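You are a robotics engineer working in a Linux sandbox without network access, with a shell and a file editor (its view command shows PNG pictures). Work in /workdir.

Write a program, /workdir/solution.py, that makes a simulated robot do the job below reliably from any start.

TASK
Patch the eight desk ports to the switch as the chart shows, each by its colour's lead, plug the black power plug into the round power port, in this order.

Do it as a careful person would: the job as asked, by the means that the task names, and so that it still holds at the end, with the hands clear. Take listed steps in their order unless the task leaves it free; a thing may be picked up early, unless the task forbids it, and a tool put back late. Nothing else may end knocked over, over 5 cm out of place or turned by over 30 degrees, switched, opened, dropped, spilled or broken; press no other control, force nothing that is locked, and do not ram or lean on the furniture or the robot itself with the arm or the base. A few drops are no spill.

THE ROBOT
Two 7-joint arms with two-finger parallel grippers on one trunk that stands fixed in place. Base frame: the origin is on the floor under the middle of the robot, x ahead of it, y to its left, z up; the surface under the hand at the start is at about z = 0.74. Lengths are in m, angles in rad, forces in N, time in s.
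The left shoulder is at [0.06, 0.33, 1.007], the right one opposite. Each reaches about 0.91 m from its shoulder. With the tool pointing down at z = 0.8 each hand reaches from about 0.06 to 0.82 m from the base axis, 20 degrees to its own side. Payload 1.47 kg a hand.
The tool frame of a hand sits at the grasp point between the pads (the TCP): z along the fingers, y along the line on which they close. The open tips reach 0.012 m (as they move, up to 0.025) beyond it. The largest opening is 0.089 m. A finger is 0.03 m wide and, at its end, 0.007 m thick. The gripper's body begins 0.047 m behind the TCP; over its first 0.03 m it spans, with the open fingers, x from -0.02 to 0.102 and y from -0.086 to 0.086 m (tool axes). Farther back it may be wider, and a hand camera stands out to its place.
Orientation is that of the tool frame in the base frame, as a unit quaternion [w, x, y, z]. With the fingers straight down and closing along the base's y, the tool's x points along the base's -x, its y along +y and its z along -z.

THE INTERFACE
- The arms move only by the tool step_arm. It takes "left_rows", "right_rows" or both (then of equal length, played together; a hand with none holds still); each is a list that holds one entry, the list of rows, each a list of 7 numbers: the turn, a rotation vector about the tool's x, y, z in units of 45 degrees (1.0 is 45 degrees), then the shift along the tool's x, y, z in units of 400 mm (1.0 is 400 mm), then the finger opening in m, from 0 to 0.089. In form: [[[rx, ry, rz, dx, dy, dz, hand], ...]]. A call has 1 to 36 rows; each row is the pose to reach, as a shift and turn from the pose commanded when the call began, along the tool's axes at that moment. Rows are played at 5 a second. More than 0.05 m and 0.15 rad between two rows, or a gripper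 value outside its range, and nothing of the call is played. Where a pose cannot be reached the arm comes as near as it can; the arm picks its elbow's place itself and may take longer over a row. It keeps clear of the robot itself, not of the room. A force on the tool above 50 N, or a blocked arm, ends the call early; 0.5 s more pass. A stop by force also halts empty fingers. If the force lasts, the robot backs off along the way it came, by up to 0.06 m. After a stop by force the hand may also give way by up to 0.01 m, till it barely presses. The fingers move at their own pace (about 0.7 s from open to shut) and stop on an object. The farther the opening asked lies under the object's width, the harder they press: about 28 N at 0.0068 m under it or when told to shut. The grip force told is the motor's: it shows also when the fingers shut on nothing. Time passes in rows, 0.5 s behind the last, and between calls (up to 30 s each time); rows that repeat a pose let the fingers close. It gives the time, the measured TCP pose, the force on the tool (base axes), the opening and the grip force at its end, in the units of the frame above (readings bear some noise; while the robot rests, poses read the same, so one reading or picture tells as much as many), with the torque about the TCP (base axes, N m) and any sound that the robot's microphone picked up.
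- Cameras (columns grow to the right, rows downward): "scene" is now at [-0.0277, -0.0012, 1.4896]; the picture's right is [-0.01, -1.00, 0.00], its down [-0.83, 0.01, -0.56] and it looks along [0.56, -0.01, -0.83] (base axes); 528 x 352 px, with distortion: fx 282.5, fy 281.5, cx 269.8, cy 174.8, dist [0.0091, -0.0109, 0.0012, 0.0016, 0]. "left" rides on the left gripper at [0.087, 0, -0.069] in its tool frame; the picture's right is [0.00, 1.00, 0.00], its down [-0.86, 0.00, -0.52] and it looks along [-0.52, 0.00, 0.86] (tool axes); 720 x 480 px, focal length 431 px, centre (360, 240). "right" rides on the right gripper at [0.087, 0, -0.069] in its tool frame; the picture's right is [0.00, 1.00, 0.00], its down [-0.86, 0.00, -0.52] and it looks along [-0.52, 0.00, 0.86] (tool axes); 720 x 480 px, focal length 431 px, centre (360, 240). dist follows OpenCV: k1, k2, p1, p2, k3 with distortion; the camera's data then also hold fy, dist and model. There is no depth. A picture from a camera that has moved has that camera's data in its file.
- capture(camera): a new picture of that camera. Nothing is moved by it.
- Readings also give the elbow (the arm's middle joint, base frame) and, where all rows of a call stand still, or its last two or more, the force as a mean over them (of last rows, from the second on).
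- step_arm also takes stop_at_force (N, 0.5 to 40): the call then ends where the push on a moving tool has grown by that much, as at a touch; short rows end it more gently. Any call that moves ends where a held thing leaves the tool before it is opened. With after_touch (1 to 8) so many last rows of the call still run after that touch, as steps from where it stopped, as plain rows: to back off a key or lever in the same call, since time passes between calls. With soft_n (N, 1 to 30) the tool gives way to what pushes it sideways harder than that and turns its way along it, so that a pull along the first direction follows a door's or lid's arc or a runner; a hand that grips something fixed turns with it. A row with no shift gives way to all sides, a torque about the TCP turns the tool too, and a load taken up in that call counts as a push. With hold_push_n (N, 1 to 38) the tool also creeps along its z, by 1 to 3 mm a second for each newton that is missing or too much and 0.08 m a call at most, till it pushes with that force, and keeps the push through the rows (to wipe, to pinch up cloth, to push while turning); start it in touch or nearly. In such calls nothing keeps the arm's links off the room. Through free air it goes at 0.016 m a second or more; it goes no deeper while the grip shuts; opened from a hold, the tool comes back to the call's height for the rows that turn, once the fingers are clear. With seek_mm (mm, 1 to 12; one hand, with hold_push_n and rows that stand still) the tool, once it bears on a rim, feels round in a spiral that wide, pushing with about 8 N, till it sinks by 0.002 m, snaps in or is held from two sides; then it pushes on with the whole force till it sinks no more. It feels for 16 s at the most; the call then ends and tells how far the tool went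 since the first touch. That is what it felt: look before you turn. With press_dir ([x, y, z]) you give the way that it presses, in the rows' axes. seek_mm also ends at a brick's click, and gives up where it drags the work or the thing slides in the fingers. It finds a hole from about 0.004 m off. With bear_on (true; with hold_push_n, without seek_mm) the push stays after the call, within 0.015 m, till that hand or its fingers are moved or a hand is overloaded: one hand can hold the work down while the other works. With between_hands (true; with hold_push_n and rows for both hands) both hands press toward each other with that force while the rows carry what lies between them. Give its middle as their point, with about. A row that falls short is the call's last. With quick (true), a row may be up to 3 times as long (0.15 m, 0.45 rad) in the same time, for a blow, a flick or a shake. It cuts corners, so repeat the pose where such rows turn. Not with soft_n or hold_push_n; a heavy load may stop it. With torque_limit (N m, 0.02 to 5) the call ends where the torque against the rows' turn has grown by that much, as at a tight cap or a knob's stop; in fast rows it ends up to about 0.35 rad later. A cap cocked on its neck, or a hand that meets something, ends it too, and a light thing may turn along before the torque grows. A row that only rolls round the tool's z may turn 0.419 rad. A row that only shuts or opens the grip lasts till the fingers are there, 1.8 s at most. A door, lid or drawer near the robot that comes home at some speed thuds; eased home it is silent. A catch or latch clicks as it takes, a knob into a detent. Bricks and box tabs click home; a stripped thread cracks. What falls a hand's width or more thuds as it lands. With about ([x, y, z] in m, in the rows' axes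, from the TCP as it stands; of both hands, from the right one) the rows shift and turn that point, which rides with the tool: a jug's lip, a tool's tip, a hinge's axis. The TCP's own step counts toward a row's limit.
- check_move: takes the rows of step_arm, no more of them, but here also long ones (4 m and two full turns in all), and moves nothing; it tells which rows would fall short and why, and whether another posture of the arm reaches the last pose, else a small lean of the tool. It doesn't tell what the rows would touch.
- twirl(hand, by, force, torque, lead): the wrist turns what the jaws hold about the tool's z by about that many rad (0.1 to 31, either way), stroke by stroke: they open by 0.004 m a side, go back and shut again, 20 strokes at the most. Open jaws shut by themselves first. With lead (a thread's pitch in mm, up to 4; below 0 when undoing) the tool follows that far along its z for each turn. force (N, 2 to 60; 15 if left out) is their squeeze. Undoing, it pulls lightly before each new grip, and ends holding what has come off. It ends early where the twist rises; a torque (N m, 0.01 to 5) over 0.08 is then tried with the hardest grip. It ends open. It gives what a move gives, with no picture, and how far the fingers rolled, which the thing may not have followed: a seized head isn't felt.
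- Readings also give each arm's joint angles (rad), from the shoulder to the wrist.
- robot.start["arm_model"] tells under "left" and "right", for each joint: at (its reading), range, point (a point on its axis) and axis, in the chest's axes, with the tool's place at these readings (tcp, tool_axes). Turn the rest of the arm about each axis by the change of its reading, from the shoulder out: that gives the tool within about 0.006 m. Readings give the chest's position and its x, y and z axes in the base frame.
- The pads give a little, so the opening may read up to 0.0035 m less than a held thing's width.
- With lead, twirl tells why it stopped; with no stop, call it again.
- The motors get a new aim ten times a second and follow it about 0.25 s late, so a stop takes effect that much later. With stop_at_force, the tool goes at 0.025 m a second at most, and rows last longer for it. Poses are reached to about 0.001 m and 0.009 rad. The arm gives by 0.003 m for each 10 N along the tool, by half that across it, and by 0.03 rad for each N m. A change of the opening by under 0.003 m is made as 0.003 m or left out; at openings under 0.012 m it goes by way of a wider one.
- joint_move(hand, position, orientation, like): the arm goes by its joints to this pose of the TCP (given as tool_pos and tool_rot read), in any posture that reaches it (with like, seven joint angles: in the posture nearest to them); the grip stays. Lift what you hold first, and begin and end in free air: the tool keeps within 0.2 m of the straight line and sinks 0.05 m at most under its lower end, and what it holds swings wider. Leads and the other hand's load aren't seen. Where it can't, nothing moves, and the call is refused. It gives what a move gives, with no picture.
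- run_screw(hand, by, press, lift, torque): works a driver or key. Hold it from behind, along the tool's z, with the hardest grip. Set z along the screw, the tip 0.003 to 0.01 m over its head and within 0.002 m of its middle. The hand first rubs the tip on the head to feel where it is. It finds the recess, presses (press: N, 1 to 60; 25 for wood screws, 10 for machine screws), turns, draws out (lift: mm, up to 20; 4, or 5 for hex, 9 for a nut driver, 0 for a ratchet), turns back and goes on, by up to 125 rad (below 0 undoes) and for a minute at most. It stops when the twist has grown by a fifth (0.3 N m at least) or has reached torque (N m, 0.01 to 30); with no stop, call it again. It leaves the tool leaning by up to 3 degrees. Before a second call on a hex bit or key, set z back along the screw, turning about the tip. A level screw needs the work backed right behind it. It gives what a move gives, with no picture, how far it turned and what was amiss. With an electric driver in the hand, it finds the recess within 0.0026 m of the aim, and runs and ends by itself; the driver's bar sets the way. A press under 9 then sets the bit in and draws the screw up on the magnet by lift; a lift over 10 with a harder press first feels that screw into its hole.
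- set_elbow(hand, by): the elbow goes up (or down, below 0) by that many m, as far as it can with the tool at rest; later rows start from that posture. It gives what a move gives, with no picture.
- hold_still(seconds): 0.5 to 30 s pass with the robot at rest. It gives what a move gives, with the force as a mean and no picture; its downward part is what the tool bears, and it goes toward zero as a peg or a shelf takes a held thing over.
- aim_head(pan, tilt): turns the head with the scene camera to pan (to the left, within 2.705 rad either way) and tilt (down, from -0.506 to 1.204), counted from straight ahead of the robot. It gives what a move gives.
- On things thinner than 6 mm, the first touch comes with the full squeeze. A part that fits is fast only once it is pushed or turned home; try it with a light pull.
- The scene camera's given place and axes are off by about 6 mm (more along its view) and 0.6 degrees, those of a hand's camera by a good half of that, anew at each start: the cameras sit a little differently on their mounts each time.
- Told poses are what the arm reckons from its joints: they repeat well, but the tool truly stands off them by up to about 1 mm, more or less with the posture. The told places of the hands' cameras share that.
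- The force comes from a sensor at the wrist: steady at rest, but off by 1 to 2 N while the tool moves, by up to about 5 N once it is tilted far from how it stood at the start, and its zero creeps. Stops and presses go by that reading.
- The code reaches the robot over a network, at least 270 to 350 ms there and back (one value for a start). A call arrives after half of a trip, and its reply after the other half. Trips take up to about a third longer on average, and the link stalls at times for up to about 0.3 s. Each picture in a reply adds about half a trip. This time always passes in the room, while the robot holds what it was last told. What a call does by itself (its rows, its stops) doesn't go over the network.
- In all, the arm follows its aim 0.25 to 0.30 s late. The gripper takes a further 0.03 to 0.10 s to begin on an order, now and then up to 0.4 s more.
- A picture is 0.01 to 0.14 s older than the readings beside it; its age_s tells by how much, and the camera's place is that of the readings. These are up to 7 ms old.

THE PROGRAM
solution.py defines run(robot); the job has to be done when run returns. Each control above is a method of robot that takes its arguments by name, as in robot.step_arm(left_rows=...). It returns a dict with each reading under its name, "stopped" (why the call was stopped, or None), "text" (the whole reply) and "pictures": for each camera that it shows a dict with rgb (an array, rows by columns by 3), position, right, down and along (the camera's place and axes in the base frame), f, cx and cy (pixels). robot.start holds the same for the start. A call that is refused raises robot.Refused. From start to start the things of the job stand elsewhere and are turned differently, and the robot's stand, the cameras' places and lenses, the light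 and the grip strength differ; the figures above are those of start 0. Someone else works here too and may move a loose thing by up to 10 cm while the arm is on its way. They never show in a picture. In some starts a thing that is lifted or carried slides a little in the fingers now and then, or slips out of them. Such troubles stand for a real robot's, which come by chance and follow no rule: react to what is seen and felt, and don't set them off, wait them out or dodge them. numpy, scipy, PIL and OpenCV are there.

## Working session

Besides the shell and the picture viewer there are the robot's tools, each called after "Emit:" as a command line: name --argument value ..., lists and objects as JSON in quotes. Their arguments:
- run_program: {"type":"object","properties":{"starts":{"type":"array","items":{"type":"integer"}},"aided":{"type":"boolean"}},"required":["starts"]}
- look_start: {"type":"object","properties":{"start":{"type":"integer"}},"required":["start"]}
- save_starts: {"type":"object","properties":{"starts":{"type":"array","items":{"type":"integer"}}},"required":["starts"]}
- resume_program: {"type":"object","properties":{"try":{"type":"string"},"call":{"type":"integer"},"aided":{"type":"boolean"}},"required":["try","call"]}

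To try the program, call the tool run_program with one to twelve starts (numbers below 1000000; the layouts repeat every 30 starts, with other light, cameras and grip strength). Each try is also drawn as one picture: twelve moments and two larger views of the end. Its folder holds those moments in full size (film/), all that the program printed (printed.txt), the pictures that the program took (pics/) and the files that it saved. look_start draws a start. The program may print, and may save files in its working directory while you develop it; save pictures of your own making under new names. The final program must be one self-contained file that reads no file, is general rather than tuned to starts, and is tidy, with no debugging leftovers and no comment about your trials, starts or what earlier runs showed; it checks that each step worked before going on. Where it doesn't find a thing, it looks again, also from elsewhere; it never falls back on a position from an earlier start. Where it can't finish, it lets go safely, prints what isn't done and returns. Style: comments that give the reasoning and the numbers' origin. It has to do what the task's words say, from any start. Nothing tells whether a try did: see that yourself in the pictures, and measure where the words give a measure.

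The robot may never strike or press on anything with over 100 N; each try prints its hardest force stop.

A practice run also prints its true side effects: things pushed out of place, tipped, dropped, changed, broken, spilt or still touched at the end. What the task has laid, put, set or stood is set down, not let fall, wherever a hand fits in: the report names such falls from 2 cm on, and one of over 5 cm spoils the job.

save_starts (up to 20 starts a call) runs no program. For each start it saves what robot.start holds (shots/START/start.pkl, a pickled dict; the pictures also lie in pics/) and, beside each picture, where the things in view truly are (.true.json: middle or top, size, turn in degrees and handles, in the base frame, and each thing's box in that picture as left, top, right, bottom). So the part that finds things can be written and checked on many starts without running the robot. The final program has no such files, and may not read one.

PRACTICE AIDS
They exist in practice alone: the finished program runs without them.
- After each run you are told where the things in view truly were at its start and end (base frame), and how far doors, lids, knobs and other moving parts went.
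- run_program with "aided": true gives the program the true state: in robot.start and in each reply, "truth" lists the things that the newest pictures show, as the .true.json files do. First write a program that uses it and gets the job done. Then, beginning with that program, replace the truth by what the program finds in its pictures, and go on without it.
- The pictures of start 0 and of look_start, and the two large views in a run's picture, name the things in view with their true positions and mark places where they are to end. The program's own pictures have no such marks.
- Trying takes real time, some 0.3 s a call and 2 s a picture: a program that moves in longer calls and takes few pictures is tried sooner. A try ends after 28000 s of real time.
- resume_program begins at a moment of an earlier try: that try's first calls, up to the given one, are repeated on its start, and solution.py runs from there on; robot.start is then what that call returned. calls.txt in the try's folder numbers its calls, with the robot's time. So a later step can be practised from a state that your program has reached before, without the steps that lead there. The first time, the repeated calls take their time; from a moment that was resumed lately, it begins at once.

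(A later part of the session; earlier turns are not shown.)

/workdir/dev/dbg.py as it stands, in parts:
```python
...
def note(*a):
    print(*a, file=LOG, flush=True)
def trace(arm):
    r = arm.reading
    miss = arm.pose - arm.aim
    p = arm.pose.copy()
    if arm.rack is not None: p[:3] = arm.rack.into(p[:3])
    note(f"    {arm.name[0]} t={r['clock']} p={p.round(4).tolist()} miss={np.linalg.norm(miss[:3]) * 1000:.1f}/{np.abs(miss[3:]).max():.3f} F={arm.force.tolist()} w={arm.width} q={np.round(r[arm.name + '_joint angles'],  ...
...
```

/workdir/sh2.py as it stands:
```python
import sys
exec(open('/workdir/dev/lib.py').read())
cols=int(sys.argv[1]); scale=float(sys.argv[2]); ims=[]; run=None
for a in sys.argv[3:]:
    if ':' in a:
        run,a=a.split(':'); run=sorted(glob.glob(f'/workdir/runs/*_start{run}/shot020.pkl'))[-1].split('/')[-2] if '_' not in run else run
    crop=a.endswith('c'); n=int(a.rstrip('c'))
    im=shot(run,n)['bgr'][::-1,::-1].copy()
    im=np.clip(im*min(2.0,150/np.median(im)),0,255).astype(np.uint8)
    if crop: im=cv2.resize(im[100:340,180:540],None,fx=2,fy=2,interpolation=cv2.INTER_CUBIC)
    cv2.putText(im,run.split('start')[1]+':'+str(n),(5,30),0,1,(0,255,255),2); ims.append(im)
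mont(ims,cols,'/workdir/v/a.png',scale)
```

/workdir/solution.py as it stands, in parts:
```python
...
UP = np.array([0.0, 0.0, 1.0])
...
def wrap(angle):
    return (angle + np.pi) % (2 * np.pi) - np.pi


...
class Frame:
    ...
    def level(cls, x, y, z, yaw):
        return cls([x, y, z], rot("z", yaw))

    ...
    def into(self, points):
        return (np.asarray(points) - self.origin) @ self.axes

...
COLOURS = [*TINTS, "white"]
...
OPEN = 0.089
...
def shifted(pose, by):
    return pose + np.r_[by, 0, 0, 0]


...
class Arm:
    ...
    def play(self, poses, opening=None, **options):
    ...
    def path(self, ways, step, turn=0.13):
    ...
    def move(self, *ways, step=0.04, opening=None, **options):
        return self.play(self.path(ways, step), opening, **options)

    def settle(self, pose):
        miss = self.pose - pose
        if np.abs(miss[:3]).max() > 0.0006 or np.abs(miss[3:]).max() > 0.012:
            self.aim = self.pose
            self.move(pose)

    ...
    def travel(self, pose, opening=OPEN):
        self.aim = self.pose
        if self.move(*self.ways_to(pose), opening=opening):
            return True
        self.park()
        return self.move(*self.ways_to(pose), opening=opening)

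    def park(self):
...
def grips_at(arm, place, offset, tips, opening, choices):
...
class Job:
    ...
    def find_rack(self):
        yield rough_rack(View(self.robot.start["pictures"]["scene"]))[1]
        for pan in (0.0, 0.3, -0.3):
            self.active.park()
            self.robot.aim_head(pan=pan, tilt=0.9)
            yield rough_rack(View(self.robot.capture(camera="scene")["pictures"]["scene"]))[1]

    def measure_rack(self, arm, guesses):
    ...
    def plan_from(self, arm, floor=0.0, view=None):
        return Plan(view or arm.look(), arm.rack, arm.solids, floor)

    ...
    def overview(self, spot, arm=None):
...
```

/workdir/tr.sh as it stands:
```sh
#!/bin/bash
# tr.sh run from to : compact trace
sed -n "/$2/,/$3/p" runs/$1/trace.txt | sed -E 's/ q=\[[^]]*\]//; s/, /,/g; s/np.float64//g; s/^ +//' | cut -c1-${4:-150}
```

View /workdir/v/a.png

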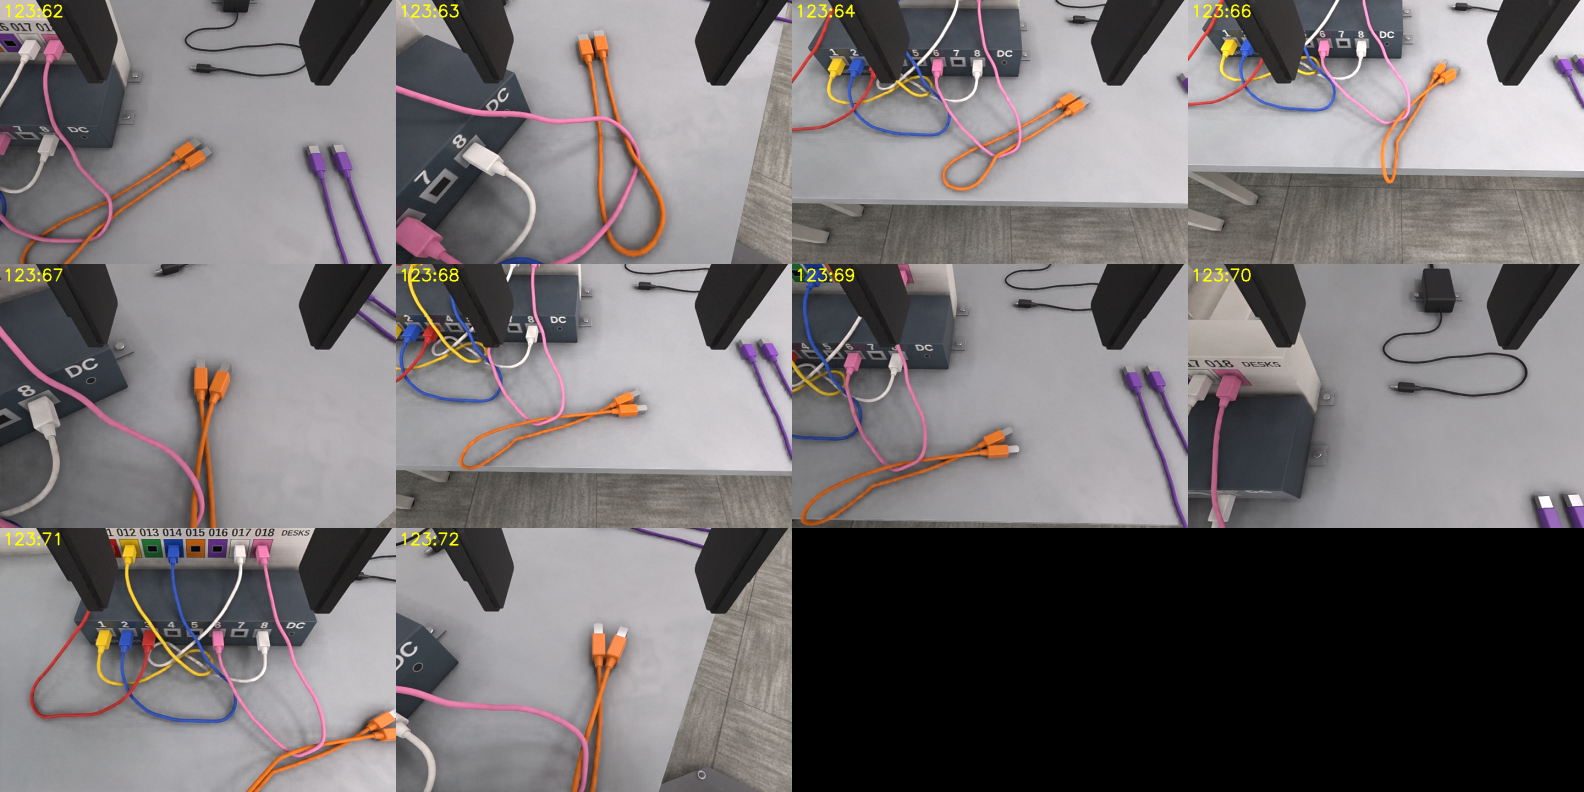

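```bash
cd /workdir; cat > dev/slide_test.py <<'E'

def _run(robot):
    job = Job(robot)
    left, right = job.arms
    left.park(); right.park()
    job.measure_rack(right, job.find_rack())
    left.rack = right.rack
    arm = right
    plan, _ = job.overview(np.array([-0.05, -0.3]), right)
    done = 0
    for colour in COLOURS:
        plugs = plan.plugs(colour)
        if len(plugs) < 2 or done > 2: continue
        a, b = plugs
        side = np.sign(a.place.into(b.place.origin)[1])
        place = a.place
        for k in range(10):
            way = -side if k % 2 == 0 else side
            for look in (True, False):
                got = list(grips_at(arm, place, [-0.002, way * 0.003, 0], 0.015, 0.0, 1))
                if not got: break
                pose = min(got, key=lambda g: g[1])[0]
                if look:
                    arm.move(shifted(pose, 0.1 * UP), opening=OPEN) if k else arm.travel(shifted(pose, 0.1 * UP))
                    seen = job.plan_from(arm)
                    new = min(seen.plugs(colour), key=lambda p: np.linalg.norm(p.place.origin - place.origin), default=None)
                    if new is None: break
                    note("RES", colour, k, (place.into(new.place.origin) * [1000, 1000 * -way, 0]).round(1), round(wrap(new.place.yaw - place.yaw), 2), round(new.score, 2))
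                    place = new.place
            if not got or new is None: break
            arm.move(shifted(pose, 0.1 * UP), opening=0.0)
            arm.move(pose, step=0.02)
            arm.settle(pose)
            arm.move(pose, pose, hold_push_n=3)
            arm.aim = arm.pose
            arm.move(shifted(arm.aim, arm.rack.axes @ place.axes @ [0, way * 0.025, 0]), step=0.004, hold_push_n=3)
            note("RES   ", arm.pose[2].round(4), arm.force, arm.reading["stopped"])
            arm.aim = arm.pose
            arm.move(shifted(arm.aim, 0.1 * UP), step=0.02)
            place = place * Frame.level(0, way * 0.025, 0, 0)
        done += 1
E
cat src/*.py dev/dbg.py dev/slide_test.py > solution.py
```

```text
(no output)
```

Emit:
run_program --starts '[0,1]'

```text
start 0: the program ran to its end; ended at 418 s after 250 calls; force stops 0; side effects: none; picture: runs/024_start0/film.png
truly, at the start (base frame, m): red patch lead middle [0.423, 0.407, 0.743]; red plug middle [0.546, 0.416, 0.746], turned -93.0 degrees; red plug middle [0.545, 0.383, 0.746], turned -94.0 degrees; yellow patch lead middle [0.391, 0.204, 0.742]; yellow plug middle [0.508, 0.243, 0.746], turned -79.0 degrees; yellow plug middle [0.514, 0.211, 0.746], turned -79.0 degrees; green patch lead middle [0.524, 0.417, 0.743]; green plug middle [0.644, 0.438, 0.746], turned -89.0 degrees; green plug middle [0.648, 0.405, 0.746], turned -88.0 degrees; blue patch lead middle [0.356, 0.356, 0.74]; blue plug middle [0.479, 0.356, 0.746], turned -97.0 degrees; blue plug middle [0.475, 0.324, 0.746], turned -97.0 degrees; orange patch lead middle [0.51, -0.211, 0.743]; orange plug middle [0.632, -0.229, 0.746], turned -106.0 degrees; orange plug middle [0.623, -0.261, 0.746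], turned -106.0 degrees; purple patch lead middle [0.536, -0.459, 0.743]
truly, at the end (base frame, m): red patch lead middle [0.423, 0.407, 0.743]; red plug middle [0.546, 0.416, 0.746], turned -93.0 degrees; red plug middle [0.545, 0.383, 0.746], turned -94.0 degrees; yellow patch lead middle [0.391, 0.204, 0.742]; yellow plug middle [0.508, 0.243, 0.746], turned -79.0 degrees; yellow plug middle [0.514, 0.211, 0.746], turned -79.0 degrees; green patch lead middle [0.524, 0.417, 0.743]; green plug middle [0.644, 0.438, 0.746], turned -89.0 degrees; green plug middle [0.648, 0.405, 0.746], turned -88.0 degrees; blue patch lead middle [0.356, 0.356, 0.74]; blue plug middle [0.479, 0.356, 0.746], turned -97.0 degrees; blue plug middle [0.475, 0.324, 0.746], turned -97.0 degrees; orange patch lead middle [0.561, -0.286, 0.743]; orange plug middle [0.692, -0.337, 0.746], turned -126.0 degrees; orange plug middle [0.514, -0.426, 0.746], turned 155.0 degrees; purple patch lead middle [0.536, -0.46, 0.743]

start 1: the program ran to its end; ended at 471 s after 247 calls; force stops 0; side effects: none; picture: runs/024_start1/film.png
truly, at the start (base frame, m): red patch lead middle [0.579, 0.345, 0.743]; red plug middle [0.699, 0.375, 0.746], turned -84.0 degrees; red plug middle [0.703, 0.342, 0.746], turned -84.0 degrees; yellow patch lead middle [0.433, 0.081, 0.742]; yellow plug middle [0.536, 0.148, 0.746], turned -64.0 degrees; yellow plug middle [0.55, 0.119, 0.746], turned -64.0 degrees; green patch lead middle [0.42, 0.47, 0.743]; green plug middle [0.543, 0.457, 0.746], turned -103.0 degrees; green plug middle [0.535, 0.425, 0.746], turned -103.0 degrees; blue patch lead middle [0.424, 0.263, 0.742]; blue plug middle [0.545, 0.29, 0.746], turned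 -85.0 degrees; blue plug middle [0.548, 0.257, 0.746], turned -85.0 degrees; orange patch lead middle [0.555, -0.275, 0.743]; orange plug middle [0.678, -0.27, 0.746], turned -95.0 degrees; orange plug middle [0.675, -0.303, 0.746], turned -95.0 degrees; purple patch lead middle [0.543, -0.415, 0.743]
truly, at the end (base frame, m): red patch lead middle [0.579, 0.345, 0.743]; red plug middle [0.699, 0.375, 0.746], turned -84.0 degrees; red plug middle [0.703, 0.342, 0.746], turned -84.0 degrees; yellow patch lead middle [0.433, 0.081, 0.742]; yellow plug middle [0.536, 0.148, 0.746], turned -64.0 degrees; yellow plug middle [0.55, 0.119, 0.746], turned -64.0 degrees; green patch lead middle [0.42, 0.47, 0.743]; green plug middle [0.543, 0.457, 0.746], turned -103.0 degrees; green plug middle [0.535, 0.425, 0.746], turned -103.0 degrees; blue patch lead middle [0.424, 0.263, 0.742]; blue plug middle [0.545, 0.29, 0.746], turned -85.0 degrees; blue plug middle [0.548, 0.257, 0.746], turned -85.0 degrees; orange patch lead middle [0.557, -0.268, 0.743]; orange plug middle [0.681, -0.249, 0.746], turned -90.0 degrees; orange plug middle [0.678, -0.288, 0.746], turned -90.0 degrees; purple patch lead middle [0.544, -0.412, 0.743]
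```

```bash
cd /workdir; for r in runs/024_*; do grep -h "^RES\|crash" $r/trace.txt | cut -c4-90 | paste - - | sed -E 's/ +/ /g'; done
```

```text
 orange 0 [0.3 1. 0. ] -0.02 0.88	 0.7739 [-0.1 0.2 0. ] None
 orange 1 [ 0.6 -19.6 0. ] 0.03 0.87	 0.775 [-0.1 0.7 0.1] None
 orange 2 [ 0.2 -15.8 0. ] -0.05 0.86	 0.7736 [-0.4 0.2 0.3] None
 orange 3 [ 0.6 -16.5 0. ] 0.05 0.87	 0.7767 [-0.9 0.7 4. ] None
 orange 4 [-0. -8.5 0. ] -0.07 0.87	 0.7735 [-0.1 0.5 0.1] None
 orange 5 [ -0.6 -19.9 0. ] 0.02 0.87	 0.7762 [1.1 2. 3.7] None
 orange 6 [-2.4 15.4 0. ] 0.0 0.88	 0.7755 [-1. -1.1 3.9] None
 orange 7 [ 4.3 16. 0. ] 0.0 0.88	 0.7773 [-0.8 1.6 4.6] None
 orange 8 [ 0.1 -7.3 0. ] -0.06 0.83	 0.7738 [-0.2 0.7 0.3] None
 orange 9 [ -0.2 -18.7 0. ] 0.0 0.88	 0.7729 [-0.2 1. 0.5] None
 pink 0 [-5. 1. 0.] 0.0 0.86	 0.7738 [0. 0.7 0.2] None
 pink 1 [ 0.3 -20.5 0. ] -0.02 0.86	 0.7752 [ 0.3 -1.3 4. ] None
 pink 2 [-0.8 16.2 0. ] 0.0 0.87	 0.7731 [-0.1 0.8 0.1] None
 pink 3 [-0.2 15.9 0. ] -0.02 0.85	 0.7754 [ 0.5 -0.2 2.9] None
 pink 4 [ 0.1 17.7 0. ] 0.04 0.86	 0.774 [0. 1.2 1.4] None
 pink 5 [-3.2 16. 0. ] 0.0 0.86	 0.7739 [-0.1 0.9 0.5] None
 pink 6 [ 2.7 17.3 0. ] 0.01 0.87	 0.7756 [0.3 1.3 1.3] None
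 pink 7 [-4.5 15.6 0. ] -0.01 0.86	 0.7758 [ 0.7 -0.8 3.4] None
 pink 8 [ 5.8 17. 0. ] 0.02 0.86	 0.773 [-0.4 0.7 0.5] None
 pink 9 [-6.7 16.9 0. ] -0.02 0.86	 0.7742 [ 0.2 -0.3 2.5] None
 white 0 [1.2 0.8 0. ] 0.0 0.87	 0.776 [ -9.4 -14.8 8.8] None
 white 1 [ -0.4 -23. 0. ] 0.0 0.87	 0.7721 [-0.1 1. 0.1] None
 white 2 [-0.7 17.2 0. ] -0.02 0.83	 0.7733 [-0.1 0.9 0.3] None
 white 3 [ 0.1 16.2 0. ] 0.02 0.87	 0.7755 [-0.1 2.1 2.2] None
 white 4 [-0.9 16.2 0. ] 0.0 0.84	 0.7746 [-1.1 -0.2 3.3] None
 white 5 [ 2.8 16.7 0. ] 0.0 0.87	 0.7756 [0.5 2.2 2.4] None
 white 6 [-1.9 16.4 0. ] 0.0 0.83	 0.7759 [-0.7 -0.4 3.1] None
 white 7 [ 2.3 14.5 0. ] -0.02 0.86	 0.7761 [0.6 2.1 2.8] None
 white 8 [-1.5 14.5 0. ] 0.0 0.84	 0.7726 [ 0.3 0.7 -0.1] None
 white 9 [ 2. 16.7 0. ] 0.0 0.86	 0.7725 [0.2 1. 0.2] None
 orange 0 [2.8 2.2 0. ] -0.02 0.85	 0.7702 [0. 0.1 0.1] None
 orange 1 [ 0. -25. 0.] 0.02 0.86	 0.7692 [-0.1 0.1 -0.1] None
 orange 2 [ 2.7 15.4 0. ] 0.06 0.86	 0.7709 [-0.2 0.3 -0.1] None
 orange 3 [-5.3 11.1 0. ] -0.06 0.84	 0.7712 [-0.1 -0.4 1.8] None
 orange 4 [ 3.7 16.4 0. ] 0.06 0.87	 0.7721 [-0.5 -0.5 2.3] None
 orange 5 [-5.3 12.1 0. ] -0.02 0.84	 0.7672 [-0.3 0.1 0.3] None
 orange 6 [ 4.3 17.2 0. ] 0.04 0.88	 0.77 [-0.4 0.4 0.2] None
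 orange 7 [-6. 18. 0.] -0.06 0.84	 0.7708 [-0.5 0.2 -0.2] None
 orange 8 [ 3.5 16.3 0. ] 0.04 0.87	 0.7695 [-0.7 0.3 0. ] None
 orange 9 [-5.3 12.1 0. ] -0.02 0.85	 0.7704 [-0.6 0. 0.1] None
 purple 0 [ 1.8 -2.2 0. ] -0.04 0.86	 0.77 [-0.8 0.3 0.2] None
 purple 1 [ -0.6 -21. 0. ] 0.04 0.83	 0.7709 [-0.8 0.4 0.2] None
 purple 2 [ 0.2 16.2 0. ] -0.02 0.84	 0.7681 [-0.7 0.4 0.4] None
 purple 3 [-0.3 18.3 0. ] 0.0 0.85	 0.7716 [-0.7 0.4 -0.1] None
 purple 4 [-0.7 18.4 0. ] -0.02 0.85	 0.7719 [-1.1 -0.6 2.3] None
 purple 5 [-1.2 18.3 0. ] 0.02 0.85	 0.7707 [-0.8 0.6 0.3] None
 purple 6 [ 0.9 15.2 0. ] -0.02 0.85	 0.7704 [-0.9 0.2 0.3] None
 purple 7 [-1.2 18.3 0. ] 0.06 0.84	 0.7711 [-0.8 0.5 0.3] None
 purple 8 [-0.6 16.2 0. ] 0.0 0.84	 0.7721 [-0.8 -0.6 2.3] None
 purple 9 [ 0.4 18.2 0. ] 0.0 0.85	 0.7699 [-0.9 0.6 0.3] None
 pink 0 [ 1.8 -1.3 0. ] 0.0 0.87	 0.771 [-0.8 0.3 0.3] None
 pink 1 [ 0.6 -21.9 0. ] 0.0 0.87	 0.773 [-1.1 2.6 4.4] None
 pink 2 [-4.2 16. 0. ] -0.04 0.86	 0.7715 [-0.7 0.5 0.3] None
 pink 3 [ 2.5 16.2 0. ] 0.0 0.87	 0.7719 [-0.5 0.9 0.2] None
 pink 4 [ 0. 13.6 0. ] 0.04 0.86	 0.7727 [-1. -0.8 3. ] None
 pink 5 [-1. 17.3 0. ] 0.0 0.86	 0.774 [-0.4 0.8 2.6] None
 pink 6 [-0.5 13.5 0. ] 0.0 0.87	 0.771 [0. 0.7 0.6] None
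 pink 7 [ 0.8 18.6 0. ] 0.02 0.86	 0.7718 [-0.7 0.5 0.4] None
 pink 8 [-2. 15.6 0. ] -0.02 0.87	 0.7724 [-0.6 -0.8 2.7] None
 pink 9 [ 1.9 17.7 0. ] 0.02 0.86	 0.7742 [-0.6 0.8 3. ] None
```

```bash
cd /workdir; ./tr.sh 024_start0 "shot 5$" "shot 8$" 120
```

```text
shot 5
RES orange 0 [0.3 1.  0. ] -0.02 0.88
r t=38.3 p=[0.0807,-0.2914,0.1389,-0.2668,-0.0028,0.0057] miss=0.7/0.006 F=[-0.2,0.2,0.4] w=0.0003  
r t=40.4 p=[0.0808,-0.2908,0.0391,-0.2648,-0.003,0.0077] miss=0.9/0.008 F=[0.0,0.5,0.3] w=0.0  
r t=41.5 p=[0.0805,-0.2921,0.039,-0.2668,-0.0017,-0.0022] miss=0.8/0.002 F=[0.1,0.0,0.1] w=0.0  
r t=42.8 p=[0.0805,-0.292,0.0369,-0.2668,-0.0017,-0.0022] miss=2.7/0.002 F=[-0.3,0.0,0.2] w=0.0  
r t=45.1 p=[0.0878,-0.2685,0.034,-0.2668,-0.0015,-0.0042] miss=3.0/0.002 F=[-0.1,0.2,0.0] w=0.0  
RES    0.7739 [-0.1  0.2  0. ] None
r t=47.0 p=[0.0871,-0.2678,0.1342,-0.2648,-0.0017,-0.0022] miss=1.0/0.002 F=[-0.3,0.3,-0.1] w=0.0  
r t=48.1 p=[0.0859,-0.2722,0.1396,-0.2688,0.004,0.0005] miss=1.1/0.004 F=[0.2,0.2,0.2] w=0.0865  
shot 6
RES orange 1 [  0.6 -19.6   0. ] 0.03 0.87
r t=50.7 p=[0.0809,-0.2922,0.1397,-0.2346,0.0042,-0.0015] miss=0.5/0.004 F=[-0.2,0.4,-0.1] w=0.0  
r t=52.8 p=[0.081,-0.2916,0.0395,-0.2346,0.0022,-0.0018] miss=0.9/0.002 F=[-0.4,0.1,0.1] w=0.0  
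r t=53.9 p=[0.0815,-0.293,0.0397,-0.2346,0.0042,-0.0015] miss=0.6/0.004 F=[-0.1,0.3,0.0] w=0.0  
r t=55.2 p=[0.0816,-0.2932,0.0372,-0.2346,0.0042,-0.0015] miss=2.4/0.004 F=[-0.2,0.2,0.0] w=0.0  
r t=57.5 p=[0.0752,-0.3172,0.0351,-0.2346,0.0042,-0.0015] miss=2.1/0.000 F=[-0.1,0.7,0.1] w=0.0  
RES    0.775 [-0.1  0.7  0.1] None
r t=59.4 p=[0.0757,-0.3178,0.135,-0.2346,0.0042,-0.0015] miss=0.8/0.000 F=[-0.1,0.0,0.0] w=0.0  
r t=61.0 p=[0.0776,-0.3113,0.1391,-0.2326,-0.0044,0.0035] miss=1.0/0.004 F=[-0.4,0.3,0.3] w=0.0887  
shot 7
RES orange 2 [  0.2 -15.8   0. ] -0.05 0.86
r t=63.6 p=[0.0816,-0.2963,0.1393,-0.2869,-0.0042,0.0014] miss=1.0/0.004 F=[-0.2,0.5,0.2] w=0.0  
r t=66.2 p=[0.0815,-0.2965,0.0402,-0.2869,-0.0045,0.0034] miss=1.3/0.005 F=[-0.2,0.6,0.2] w=0.0  
r t=67.3 p=[0.0813,-0.2954,0.0392,-0.2869,-0.0045,0.0034] miss=0.5/0.005 F=[-0.2,0.3,0.4] w=0.0  
r t=68.7 p=[0.0816,-0.2954,0.037,-0.2869,-0.0045,0.0034] miss=2.6/0.005 F=[-0.3,0.4,0.3] w=0.0  
r t=70.9 p=[0.0885,-0.2713,0.0337,-0.2869,-0.0042,0.0014] miss=3.3/0.002 F=[-0.4,0.2,0.3] w=0.0  
RES    0.7736 [-0.4  0.2  0.3] None
r t=73.6 p=[0.088,-0.2709,0.1327,-0.2869,-0.0042,0.0014] miss=1.2/0.000 F=[-0.2,0.5,0.2] w=0.0  
r t=74.8 p=[0.0864,-0.2764,0.1391,-0.2869,0.0042,-0.0014] miss=1.0/0.004 F=[0.1,0.6,0.2] w=0.0887  
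shot 8
```

```bash
cd /workdir; python3 - <<'E'
s=open('dev/slide_test.py').read()
s=s.replace('''            arm.move(pose, pose, hold_push_n=3)
            arm.aim = arm.pose
            arm.move(shifted(arm.aim, arm.rack.axes @ place.axes @ [0, way * 0.025, 0]), step=0.004, hold_push_n=3)
''','''            arm.play([pose] * 10 + arm.path([shifted(pose, arm.rack.axes @ place.axes @ [0, way * 0.022, 0])], 0.003), hold_push_n=4)
''').replace('way * 0.025, 0, 0','way * 0.022, 0, 0').replace('way * 0.003, 0]','way * 0.002, 0]')
open('dev/slide_test.py','w').write(s)
E
cat src/*.py dev/dbg.py dev/slide_test.py > solution.py
```

```text
(no output)
```

Emit:
run_program --starts '[1,2]'

```text
start 1: the program ran to its end; ended at 457 s after 220 calls; force stops 2, the hardest at 50 N; side effects: none; picture: runs/025_start1/film.png
truly, at the start (base frame, m): red patch lead middle [0.579, 0.345, 0.743]; red plug middle [0.699, 0.375, 0.746], turned -84.0 degrees; red plug middle [0.703, 0.342, 0.746], turned -84.0 degrees; yellow patch lead middle [0.433, 0.081, 0.742]; yellow plug middle [0.536, 0.148, 0.746], turned -64.0 degrees; yellow plug middle [0.55, 0.119, 0.746], turned -64.0 degrees; green patch lead middle [0.42, 0.47, 0.743]; green plug middle [0.543, 0.457, 0.746], turned -103.0 degrees; green plug middle [0.535, 0.425, 0.746], turned -103.0 degrees; blue patch lead middle [0.424, 0.263, 0.742]; blue plug middle [0.545, 0.29, 0.746], turned -85.0 degrees; blue plug middle [0.548, 0.257, 0.746], turned -85.0 degrees; orange patch lead middle [0.555, -0.275, 0.743]; orange plug middle [0.678, -0.27, 0.746], turned -95.0 degrees; orange plug middle [0.675, -0.303, 0.746], turned -95.0 degrees; purple patch lead middle [0.543, -0.415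, 0.743]
truly, at the end (base frame, m): red patch lead middle [0.579, 0.345, 0.743]; red plug middle [0.699, 0.375, 0.746], turned -84.0 degrees; red plug middle [0.703, 0.342, 0.746], turned -84.0 degrees; yellow patch lead middle [0.433, 0.081, 0.742]; yellow plug middle [0.536, 0.148, 0.746], turned -64.0 degrees; yellow plug middle [0.55, 0.119, 0.746], turned -64.0 degrees; green patch lead middle [0.42, 0.47, 0.743]; green plug middle [0.543, 0.457, 0.746], turned -103.0 degrees; green plug middle [0.535, 0.425, 0.746], turned -103.0 degrees; blue patch lead middle [0.424, 0.263, 0.742]; blue plug middle [0.545, 0.29, 0.746], turned -85.0 degrees; blue plug middle [0.548, 0.257, 0.746], turned -85.0 degrees; orange patch lead middle [0.558, -0.276, 0.743]; orange plug middle [0.678, -0.27, 0.746], turned -95.0 degrees; orange plug middle [0.682, -0.301, 0.746], turned -97.0 degrees; purple patch lead middle [0.547, -0.411, 0.743]

start 2: the program ran to its end; ended at 319 s after 161 calls; force stops 0; side effects: none; picture: runs/025_start2/film.png
truly, at the start (base frame, m): red patch lead middle [0.559, 0.284, 0.743]; red plug middle [0.675, 0.325, 0.746], turned -78.0 degrees; red plug middle [0.682, 0.293, 0.746], turned -78.0 degrees; yellow patch lead middle [0.414, 0.216, 0.743]; yellow plug middle [0.534, 0.243, 0.746], turned -81.0 degrees; yellow plug middle [0.536, 0.215, 0.746], turned -83.0 degrees; green patch lead middle [0.464, 0.462, 0.743]; green plug middle [0.584, 0.49, 0.746], turned -85.0 degrees; green plug middle [0.587, 0.457, 0.746], turned -85.0 degrees; blue patch lead middle [0.442, 0.368, 0.743]; blue plug middle [0.565, 0.363, 0.746], turned -100.0 degrees; blue plug middle [0.559, 0.331, 0.746], turned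 -100.0 degrees; orange patch lead middle [0.416, -0.204, 0.743]; orange plug middle [0.538, -0.219, 0.746], turned -105.0 degrees; orange plug middle [0.53, -0.251, 0.746], turned -105.0 degrees; purple patch lead middle [0.509, -0.406, 0.743]
truly, at the end (base frame, m): red patch lead middle [0.559, 0.284, 0.743]; red plug middle [0.675, 0.325, 0.746], turned -78.0 degrees; red plug middle [0.682, 0.293, 0.746], turned -78.0 degrees; yellow patch lead middle [0.414, 0.216, 0.743]; yellow plug middle [0.534, 0.243, 0.746], turned -81.0 degrees; yellow plug middle [0.536, 0.215, 0.746], turned -83.0 degrees; green patch lead middle [0.464, 0.462, 0.743]; green plug middle [0.584, 0.49, 0.746], turned -85.0 degrees; green plug middle [0.587, 0.457, 0.746], turned -85.0 degrees; blue patch lead middle [0.442, 0.368, 0.743]; blue plug middle [0.565, 0.363, 0.746], turned -100.0 degrees; blue plug middle [0.559, 0.331, 0.746], turned -100.0 degrees; orange patch lead middle [0.421, -0.197, 0.743]; orange plug middle [0.551, -0.192, 0.746], turned -94.0 degrees; orange plug middle [0.53, -0.251, 0.746], turned -105.0 degrees; purple patch lead middle [0.509, -0.406, 0.743]
```

```bash
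cd /workdir; for r in runs/025_*; do grep -h "^RES\|crash" $r/trace.txt | cut -c4-90 | paste - - | sed -E 's/ +/ /g; s/ None//; s/ 0\. \]/]/'; done
```

```text
 orange 0 [-21.1 0.3] -0.02 0.81	 0.7726 [ 0.5 -0.2 1.6]
 orange 1 [ -0.4 -15.9] -0.04 0.84	 0.7734 [-0.7 -2.3 4.9]
 orange 2 [25.1 -0.2] 0.04 0.87	 0.7735 [-0.2 2.4 3.5]
 orange 3 [ 1. -2. 0.] -0.02 0.87	 0.7699 [-0.3 0.3 0.4]
 orange 4 [ 0. -13.9] 0.04 0.87	 0.7741 [-0.7 1.8 3.4]
 orange 5 [-25.6 -2.9] -0.06 0.82	 0.7737 [-0.6 -1.4 3.2]
 orange 6 [24.2 -0.3] 0.06 0.86	 0.7741 [-0.6 2.5 4.9]
 orange 7 [-24.5 -2.9] -0.06 0.82	 0.7735 [-1.5 -1.8 4.3]
 orange 8 [25.1 -0.2] 0.0 0.87	 0.7736 [-0.5 2.3 3.9]
 orange 9 [ 1.7 -3.1] 0.0 0.87	 0.7733 [-2. -1.3 4.2]
 purple 0 [-20.7 3.6] -0.02 0.81	 0.7745 [-1. -1.3 3.5]
 purple 1 [-0.7 -2.9] 0.06 0.81	 0.7745 [-0.6 2. 3.5]
 purple 2 [-0.6 -3.9] -0.02 0.82	 0.7683 [-0.4 0.3 0.1]
 purple 3 [-1.9 17.] 0.25 0.82	 0.7746 [-0.7 2.5 4.1]
 purple 4 [-0.3 0.2] -0.06 0.83	 0.7745 [-1. -1.9 4.6]
 purple 5 [-0.3 -2.9] 0.02 0.82	 0.7745 [-1.1 2. 3.7]
 purple 6 [ 1.7 -0.7] -0.03 0.82	 0.7744 [-0.8 -1.2 4.8]
 purple 7 [-0.5 -2.9] 0.01 0.82	 0.7755 [-1.4 1.2 5.3]
 purple 8 [ 1.5 -4.8] -0.05 0.82	 0.7744 [-0.9 -1.9 4.6]
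 purple 9 [-0.3 -4.] 0.05 0.83	 0.7744 [-0.9 2.6 4.2]
 pink 0 [-27. -2.4] 0.02 0.83	 0.7752 [-1.5 1.1 3.9]
 pink 1 [ 1.4 -5.] -0.04 0.86	 0.7756 [-0.7 0.6 0.4] stopped in row 18 (right hand): the force on the tool passe
 pink 2 [3.1 5.] 0.1 0.85	 0.7752 [-1. 2.8 4.9]
 pink 3 [-1.3 -0.8] -0.06 0.85	 0.7751 [-0.8 -0.8 2.8]
 pink 4 [-0. -0.8] 0.0 0.86	 0.7764 [-1.8 1.2 5.9]
 pink 5 [ 1.4 -5.] -0.04 0.85	 0.7752 [-1.2 -1.6 4.7]
 pink 6 [-1.5 -3.] 0.04 0.86	 0.775 [-0.4 2.1 3.2]
 pink 7 [ 0.7 -2.9] 0.0 0.85	 0.7753 [-1. 1.2 1.8] stopped in row 18 (right hand): the force on the tool passe
 pink 8 [0.8 0.3] 0.12 0.81	 0.7742 [-1.5 0.3 1.9]
 pink 9 [ 0.2 -11.] -0.08 0.85	 0.775 [-1.4 -1.3 4.1]
 orange 0 [-0.7 1.2] -0.04 0.87	 0.7762 [-0.2 -1.7 3.6]
 orange 1 [ 0.2 -4.3] 0.03 0.86	 0.7712 [ 0.4 -0.1 0.1]
 orange 2 [ -0.5 -19.8] 0.04 0.87	 0.7763 [ 0. -2.6 4.4]
 orange 3 [-0.1 -1.6] 0.12 0.87	 0.7763 [0.2 2. 4.7]
 orange 4 [ 0.7 -1.] -0.06 0.87	 0.7762 [-1.1 -2.7 5.1]
 orange 5 [ 0.3 -2.8] 0.04 0.88	 0.777 [0. 1.5 5.1]
 orange 6 [ 0.9 -4.] -0.04 0.86	 0.7762 [-1. -3. 6.1]
 orange 7 [ 0.1 -1.8] 0.02 0.86	 0.7761 [-0.1 1.2 4.1]
 orange 8 [-0.6 -2.8] 0.04 0.86	 0.7762 [-0.6 -2.9 5.1]
 orange 9 [ 0.5 -3.9] -0.02 0.87	 0.7738 [ 0.8 -0.6 0.8]
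 pink 0 [-5. -1.1] 0.0 0.86	 0.7758 [ 0.9 -2.5 4.8]
 pink 1 [ 1.9 -3.1] 0.09 0.87	 0.7762 [-0.2 1.5 4.1]
 pink 2 [ 0.4 -2.3] -0.02 0.87	 0.7761 [ 1.1 -1.8 2.9]
 pink 3 [ 1. -1. 0.] 0.02 0.86	 0.7762 [-1.6 1.4 6.2]
 pink 4 [ 0.5 -4.5] 0.0 0.87	 0.7761 [ 1.5 -1.7 4. ]
 pink 5 [ 0.9 -1.9] 0.04 0.86	 0.776 [-1. 1.8 4.2]
 pink 6 [ 0.5 -1.8] -0.04 0.86	 0.7761 [ 1. -2. 4.3]
 pink 7 [-0.9 -3.2] 0.04 0.86	 0.776 [-1.4 1.8 4.6]
 pink 8 [ 1. -2.6] 0.0 0.86	 0.776 [ 1. -2.3 4.8]
 pink 9 [ 0.4 -2.3] 0.02 0.86	 0.7761 [-0.6 -0.2 4.7]
 white 0 [-0.4 1.4] 0.0 0.84	 0.7792 [-22.4 -26.7 10.5]
```

```bash
cd /workdir; grep -h "calib\|fine" -A1 runs/024_start1/trace.txt runs/025_start1/trace.txt | grep -v "t=\|^--" | cut -c1-160; ./tr.sh 025_start1 "shot 4$" "shot 8$" 120; python3 sh2.py 4 0.55 025_start1:4 5 6 7
```

```text
fine 0.8445310898781329
calib [0.59843897 0.01346654 0.7391842 ] -0.0017002358973790533 [-0.00022842  0.0068573  -0.00323329  0.01267962 -0.01033621  0.0094888 ]
fine 0.842553735379847
calib [0.61693938 0.01512758 0.73994082] 0.004274858056006293 [-0.00019815  0.01259781  0.01338794 -0.00079812 -0.00304991  0.00955296]
shot 4
r t=37.9 p=[0.0597,-0.3225,0.1397,-3.2156,0.0017,0.0081] miss=0.7/0.008 F=[-0.2,-0.2,0.3] w=0.0889  
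shot 5
RES orange 0 [-21.1   0.3   0. ] -0.02 0.81
r t=44.6 p=[0.0391,-0.32,0.1406,-0.102,0.0022,-0.0039] miss=1.1/0.004 F=[-0.1,0.3,0.0] w=0.0  
r t=46.4 p=[0.0392,-0.3197,0.0404,-0.094,0.0022,-0.0039] miss=0.9/0.005 F=[-0.2,-0.1,0.2] w=0.0  
r t=47.5 p=[0.0386,-0.32,0.0388,-0.104,0.0022,-0.0039] miss=0.8/0.005 F=[-0.3,0.0,0.3] w=0.0  
r t=51.5 p=[0.0367,-0.3365,0.0327,-0.104,0.0022,-0.0039] miss=8.6/0.005 F=[0.5,-0.2,1.6] w=0.0  
RES    0.7726 [ 0.5 -0.2  1.6] None
r t=53.3 p=[0.037,-0.3369,0.1318,-0.104,0.0022,-0.0039] miss=1.0/0.000 F=[-0.1,0.0,-0.3] w=0.0  
r t=59.2 p=[0.0374,-0.3379,0.139,-3.2356,0.0041,-0.0018] miss=0.7/0.005 F=[-0.2,0.0,0.0] w=0.0889  
shot 6
RES orange 1 [ -0.4 -15.9   0. ] -0.04 0.84
r t=65.8 p=[0.0387,-0.3231,0.1389,-0.1422,-0.0024,0.0058] miss=1.5/0.006 F=[-0.3,0.2,0.1] w=0.0  
r t=67.7 p=[0.0386,-0.3218,0.0389,-0.138,-0.0044,0.0057] miss=0.7/0.006 F=[0.0,0.2,0.2] w=0.0  
r t=68.7 p=[0.0383,-0.3215,0.0402,-0.1381,0.0003,-0.004] miss=0.7/0.004 F=[-0.2,0.0,-0.1] w=0.0  
r t=73.2 p=[0.0418,-0.3016,0.0335,-0.14,0.0026,-0.0078] miss=6.3/0.008 F=[-0.7,-2.3,4.9] w=0.0  
RES    0.7734 [-0.7 -2.3  4.9] None
r t=75.0 p=[0.0412,-0.3011,0.1307,-0.1381,0.0004,-0.006] miss=2.9/0.002 F=[-0.2,0.1,-0.3] w=0.0  
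r t=76.6 p=[0.0404,-0.3029,0.1373,-0.138,-0.0025,0.0078] miss=2.5/0.008 F=[-0.2,0.1,0.0] w=0.0889  
shot 7
RES orange 2 [25.1 -0.2  0. ] 0.04 0.87
r t=79.0 p=[0.0655,-0.3064,0.1371,-0.094,-0.0042,0.0038] miss=2.8/0.004 F=[-0.3,0.1,-0.1] w=0.0  
r t=80.9 p=[0.065,-0.3061,0.0372,-0.094,-0.0042,0.0038] miss=3.0/0.004 F=[0.0,-0.1,0.0] w=0.0  
r t=81.9 p=[0.0663,-0.3083,0.0392,-0.094,-0.0043,0.0058] miss=0.8/0.006 F=[-0.2,0.1,-0.3] w=0.0  
r t=86.3 p=[0.0647,-0.328,0.0336,-0.094,0.0019,0.0021] miss=6.3/0.002 F=[-0.2,2.4,3.5] w=0.0  
RES    0.7735 [-0.2  2.4  3.5] None
r t=88.2 p=[0.0636,-0.3294,0.1312,-0.094,-0.0,0.0] miss=3.0/0.002 F=[-0.3,0.1,-0.4] w=0.0  
r t=89.4 p=[0.0634,-0.3274,0.1379,-0.094,0.004,0.0002] miss=2.5/0.004 F=[-0.2,0.1,0.0] w=0.0889  
shot 8
```

View /workdir/v/a.png

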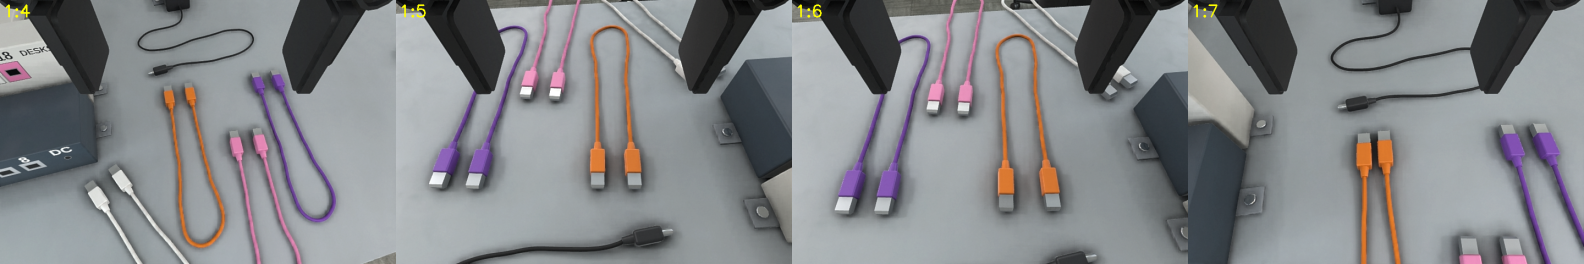

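```bash
cd /workdir; sed -n '1,/shot 4$/p' runs/025_start1/trace.txt | sed -E 's/ q=\[[^]]*\]//; s/, /,/g' | cut -c1-150;  sed -n '1,/shot 4$/p' runs/024_start1/trace.txt | sed -E 's/ q=\[[^]]*\]//; s/, /,/g' | cut -c1-150; python3 - <<'E'
import glob,re,numpy as np
for f in sorted(glob.glob('/workdir/runs/0[12]*/trace.txt')):
    t=re.sub(r'\n (?=[ -]?\d)',' ',open(f).read())
    out=[]
    for m in re.finditer(r'calib \[([^\]]*)\] (\S+) \[([^\]]*)\]',t):
        o=np.array(m[1].split(),float); e=np.array(m[3].split(),float)
        d=[(o[0]+0.025)%0.05-0.025,(o[1]-0.015+0.025)%0.05-0.025]
        if max(map(abs,d))>0.0025: out.append((np.round(o,4),np.round(e*1000,1)))
    if out or '!calib' in t: print(f.split('/')[-2],out,t.count('!calib'))
E
python3 sh2.py 4 0.55 025_start1:0 1 2 3 024_start1:0 1 2 3
```

```text
    l t=1.3 p=[0.3599,0.1572,1.0001,0.006,0.0,0.002] miss=0.6/0.002 F=[0.0,0.2,0.4] w=0.0889  
    l t=4.3 p=[0.2693,0.5603,1.0501,1.2026,-0.0011,-0.0016] miss=0.8/0.003 F=[0.1,0.2,0.0] w=0.0889  
    r t=5.8 p=[0.3626,-0.1467,0.9999,0.008,-0.0,0.0] miss=0.4/0.002 F=[-0.1,0.0,0.3] w=0.0889  
    r t=8.7 p=[0.27,-0.5604,1.0502,-1.1982,0.0033,0.0023] miss=0.4/0.003 F=[0.4,0.1,0.0] w=0.0889  
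    r t=13.5 p=[0.4608,-0.047,0.94,-0.0048,0.4434,0.0031] miss=1.3/0.007 F=[0.0,0.3,0.4] w=0.0889  
    shot 0
fine 0.842553735379847
    r t=16.1 p=[0.5264,-0.0357,0.8614,0.0009,0.5967,0.0039] miss=0.9/0.004 F=[-0.2,0.3,0.1] w=0.0889  
    shot 1
    r t=19.2 p=[0.5466,-0.0456,0.8507,-0.7038,0.1946,-0.0011] miss=0.6/0.005 F=[0.0,0.1,0.4] w=0.0889  
    shot 2
    r t=21.9 p=[0.5573,-0.086,0.8511,-1.2998,-0.0016,-0.0012] miss=0.5/0.002 F=[0.1,-0.2,0.1] w=0.0889  
    shot 3
calib [0.61693938 0.01512758 0.73994082] 0.004274858056006293 [-0.00019815  0.01259781  0.01338794 -0.00079812 -0.00304991  0.00955296]
    r t=29.7 p=[-0.0988,-0.2865,0.2194,-0.2648,-0.0025,0.0037] miss=0.9/0.004 F=[0.0,0.1,0.1] w=0.0889  
    shot 4
    l t=1.3 p=[0.3599,0.1572,1.0001,0.006,0.0,0.002] miss=0.6/0.002 F=[0.0,0.2,0.4] w=0.0889  
    l t=4.3 p=[0.2693,0.5603,1.0501,1.2026,-0.0011,-0.0016] miss=0.8/0.003 F=[0.1,0.2,0.0] w=0.0889  
    r t=5.8 p=[0.3626,-0.1467,0.9999,0.008,-0.0,0.0] miss=0.4/0.002 F=[-0.1,0.0,0.3] w=0.0889  
    r t=8.7 p=[0.27,-0.5604,1.0502,-1.1982,0.0033,0.0023] miss=0.4/0.003 F=[0.4,0.1,0.0] w=0.0889  
    r t=13.4 p=[0.4604,-0.0476,0.9402,-0.0091,0.4477,0.0041] miss=0.6/0.009 F=[0.1,0.2,0.4] w=0.0889  
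    shot 0
fine 0.8445310898781329
    r t=15.7 p=[0.525,-0.0349,0.8621,-0.0007,0.5948,0.0023] miss=1.4/0.005 F=[-0.1,0.3,0.2] w=0.0889  
    shot 1
    r t=18.9 p=[0.5447,-0.0447,0.851,-0.6993,0.1946,-0.0015] miss=0.7/0.005 F=[-0.1,0.4,0.0] w=0.0889  
    shot 2
    r t=21.6 p=[0.5549,-0.0848,0.8506,-1.3042,-0.0008,-0.0056] miss=0.7/0.006 F=[-0.2,0.0,0.1] w=0.0889  
    shot 3
calib [0.59843897 0.01346654 0.7391842 ] -0.0017002358973790533 [-0.00022842  0.0068573  -0.00323329  0.01267962 -0.01033621  0.0094888 ]
    r t=29.6 p=[-0.0983,-0.288,0.2191,-0.2609,0.0034,0.0045] miss=1.2/0.004 F=[-0.2,0.2,-0.2] w=0.0889  
    shot 4
015_start37 [(array([0.6001, 0.0856, 0.74  ]), array([ -1.7,   3.3, -15.6,   2.7,   8.2,  -2.9]))] 0
017_start73 [(array([0.4472, 0.065 , 0.7391]), array([  0.4,   1.5, -10.3,   6.4,  -7.4,   0.3]))] 0
021_start59 [(array([0.5959, 0.1159, 0.7396]), array([-2.4,  0.5,  1.9,  4.6, -6.8,  4.4]))] 0
023_start0 [(array([0.5474, 0.0671, 0.74  ]), array([-0. ,  0.3,  1.6,  1.4,  1. , -0.9]))] 0
025_start1 [(array([0.6169, 0.0151, 0.7399]), array([-0.2, 12.6, 13.4, -0.8, -3. ,  9.6]))] 0
```

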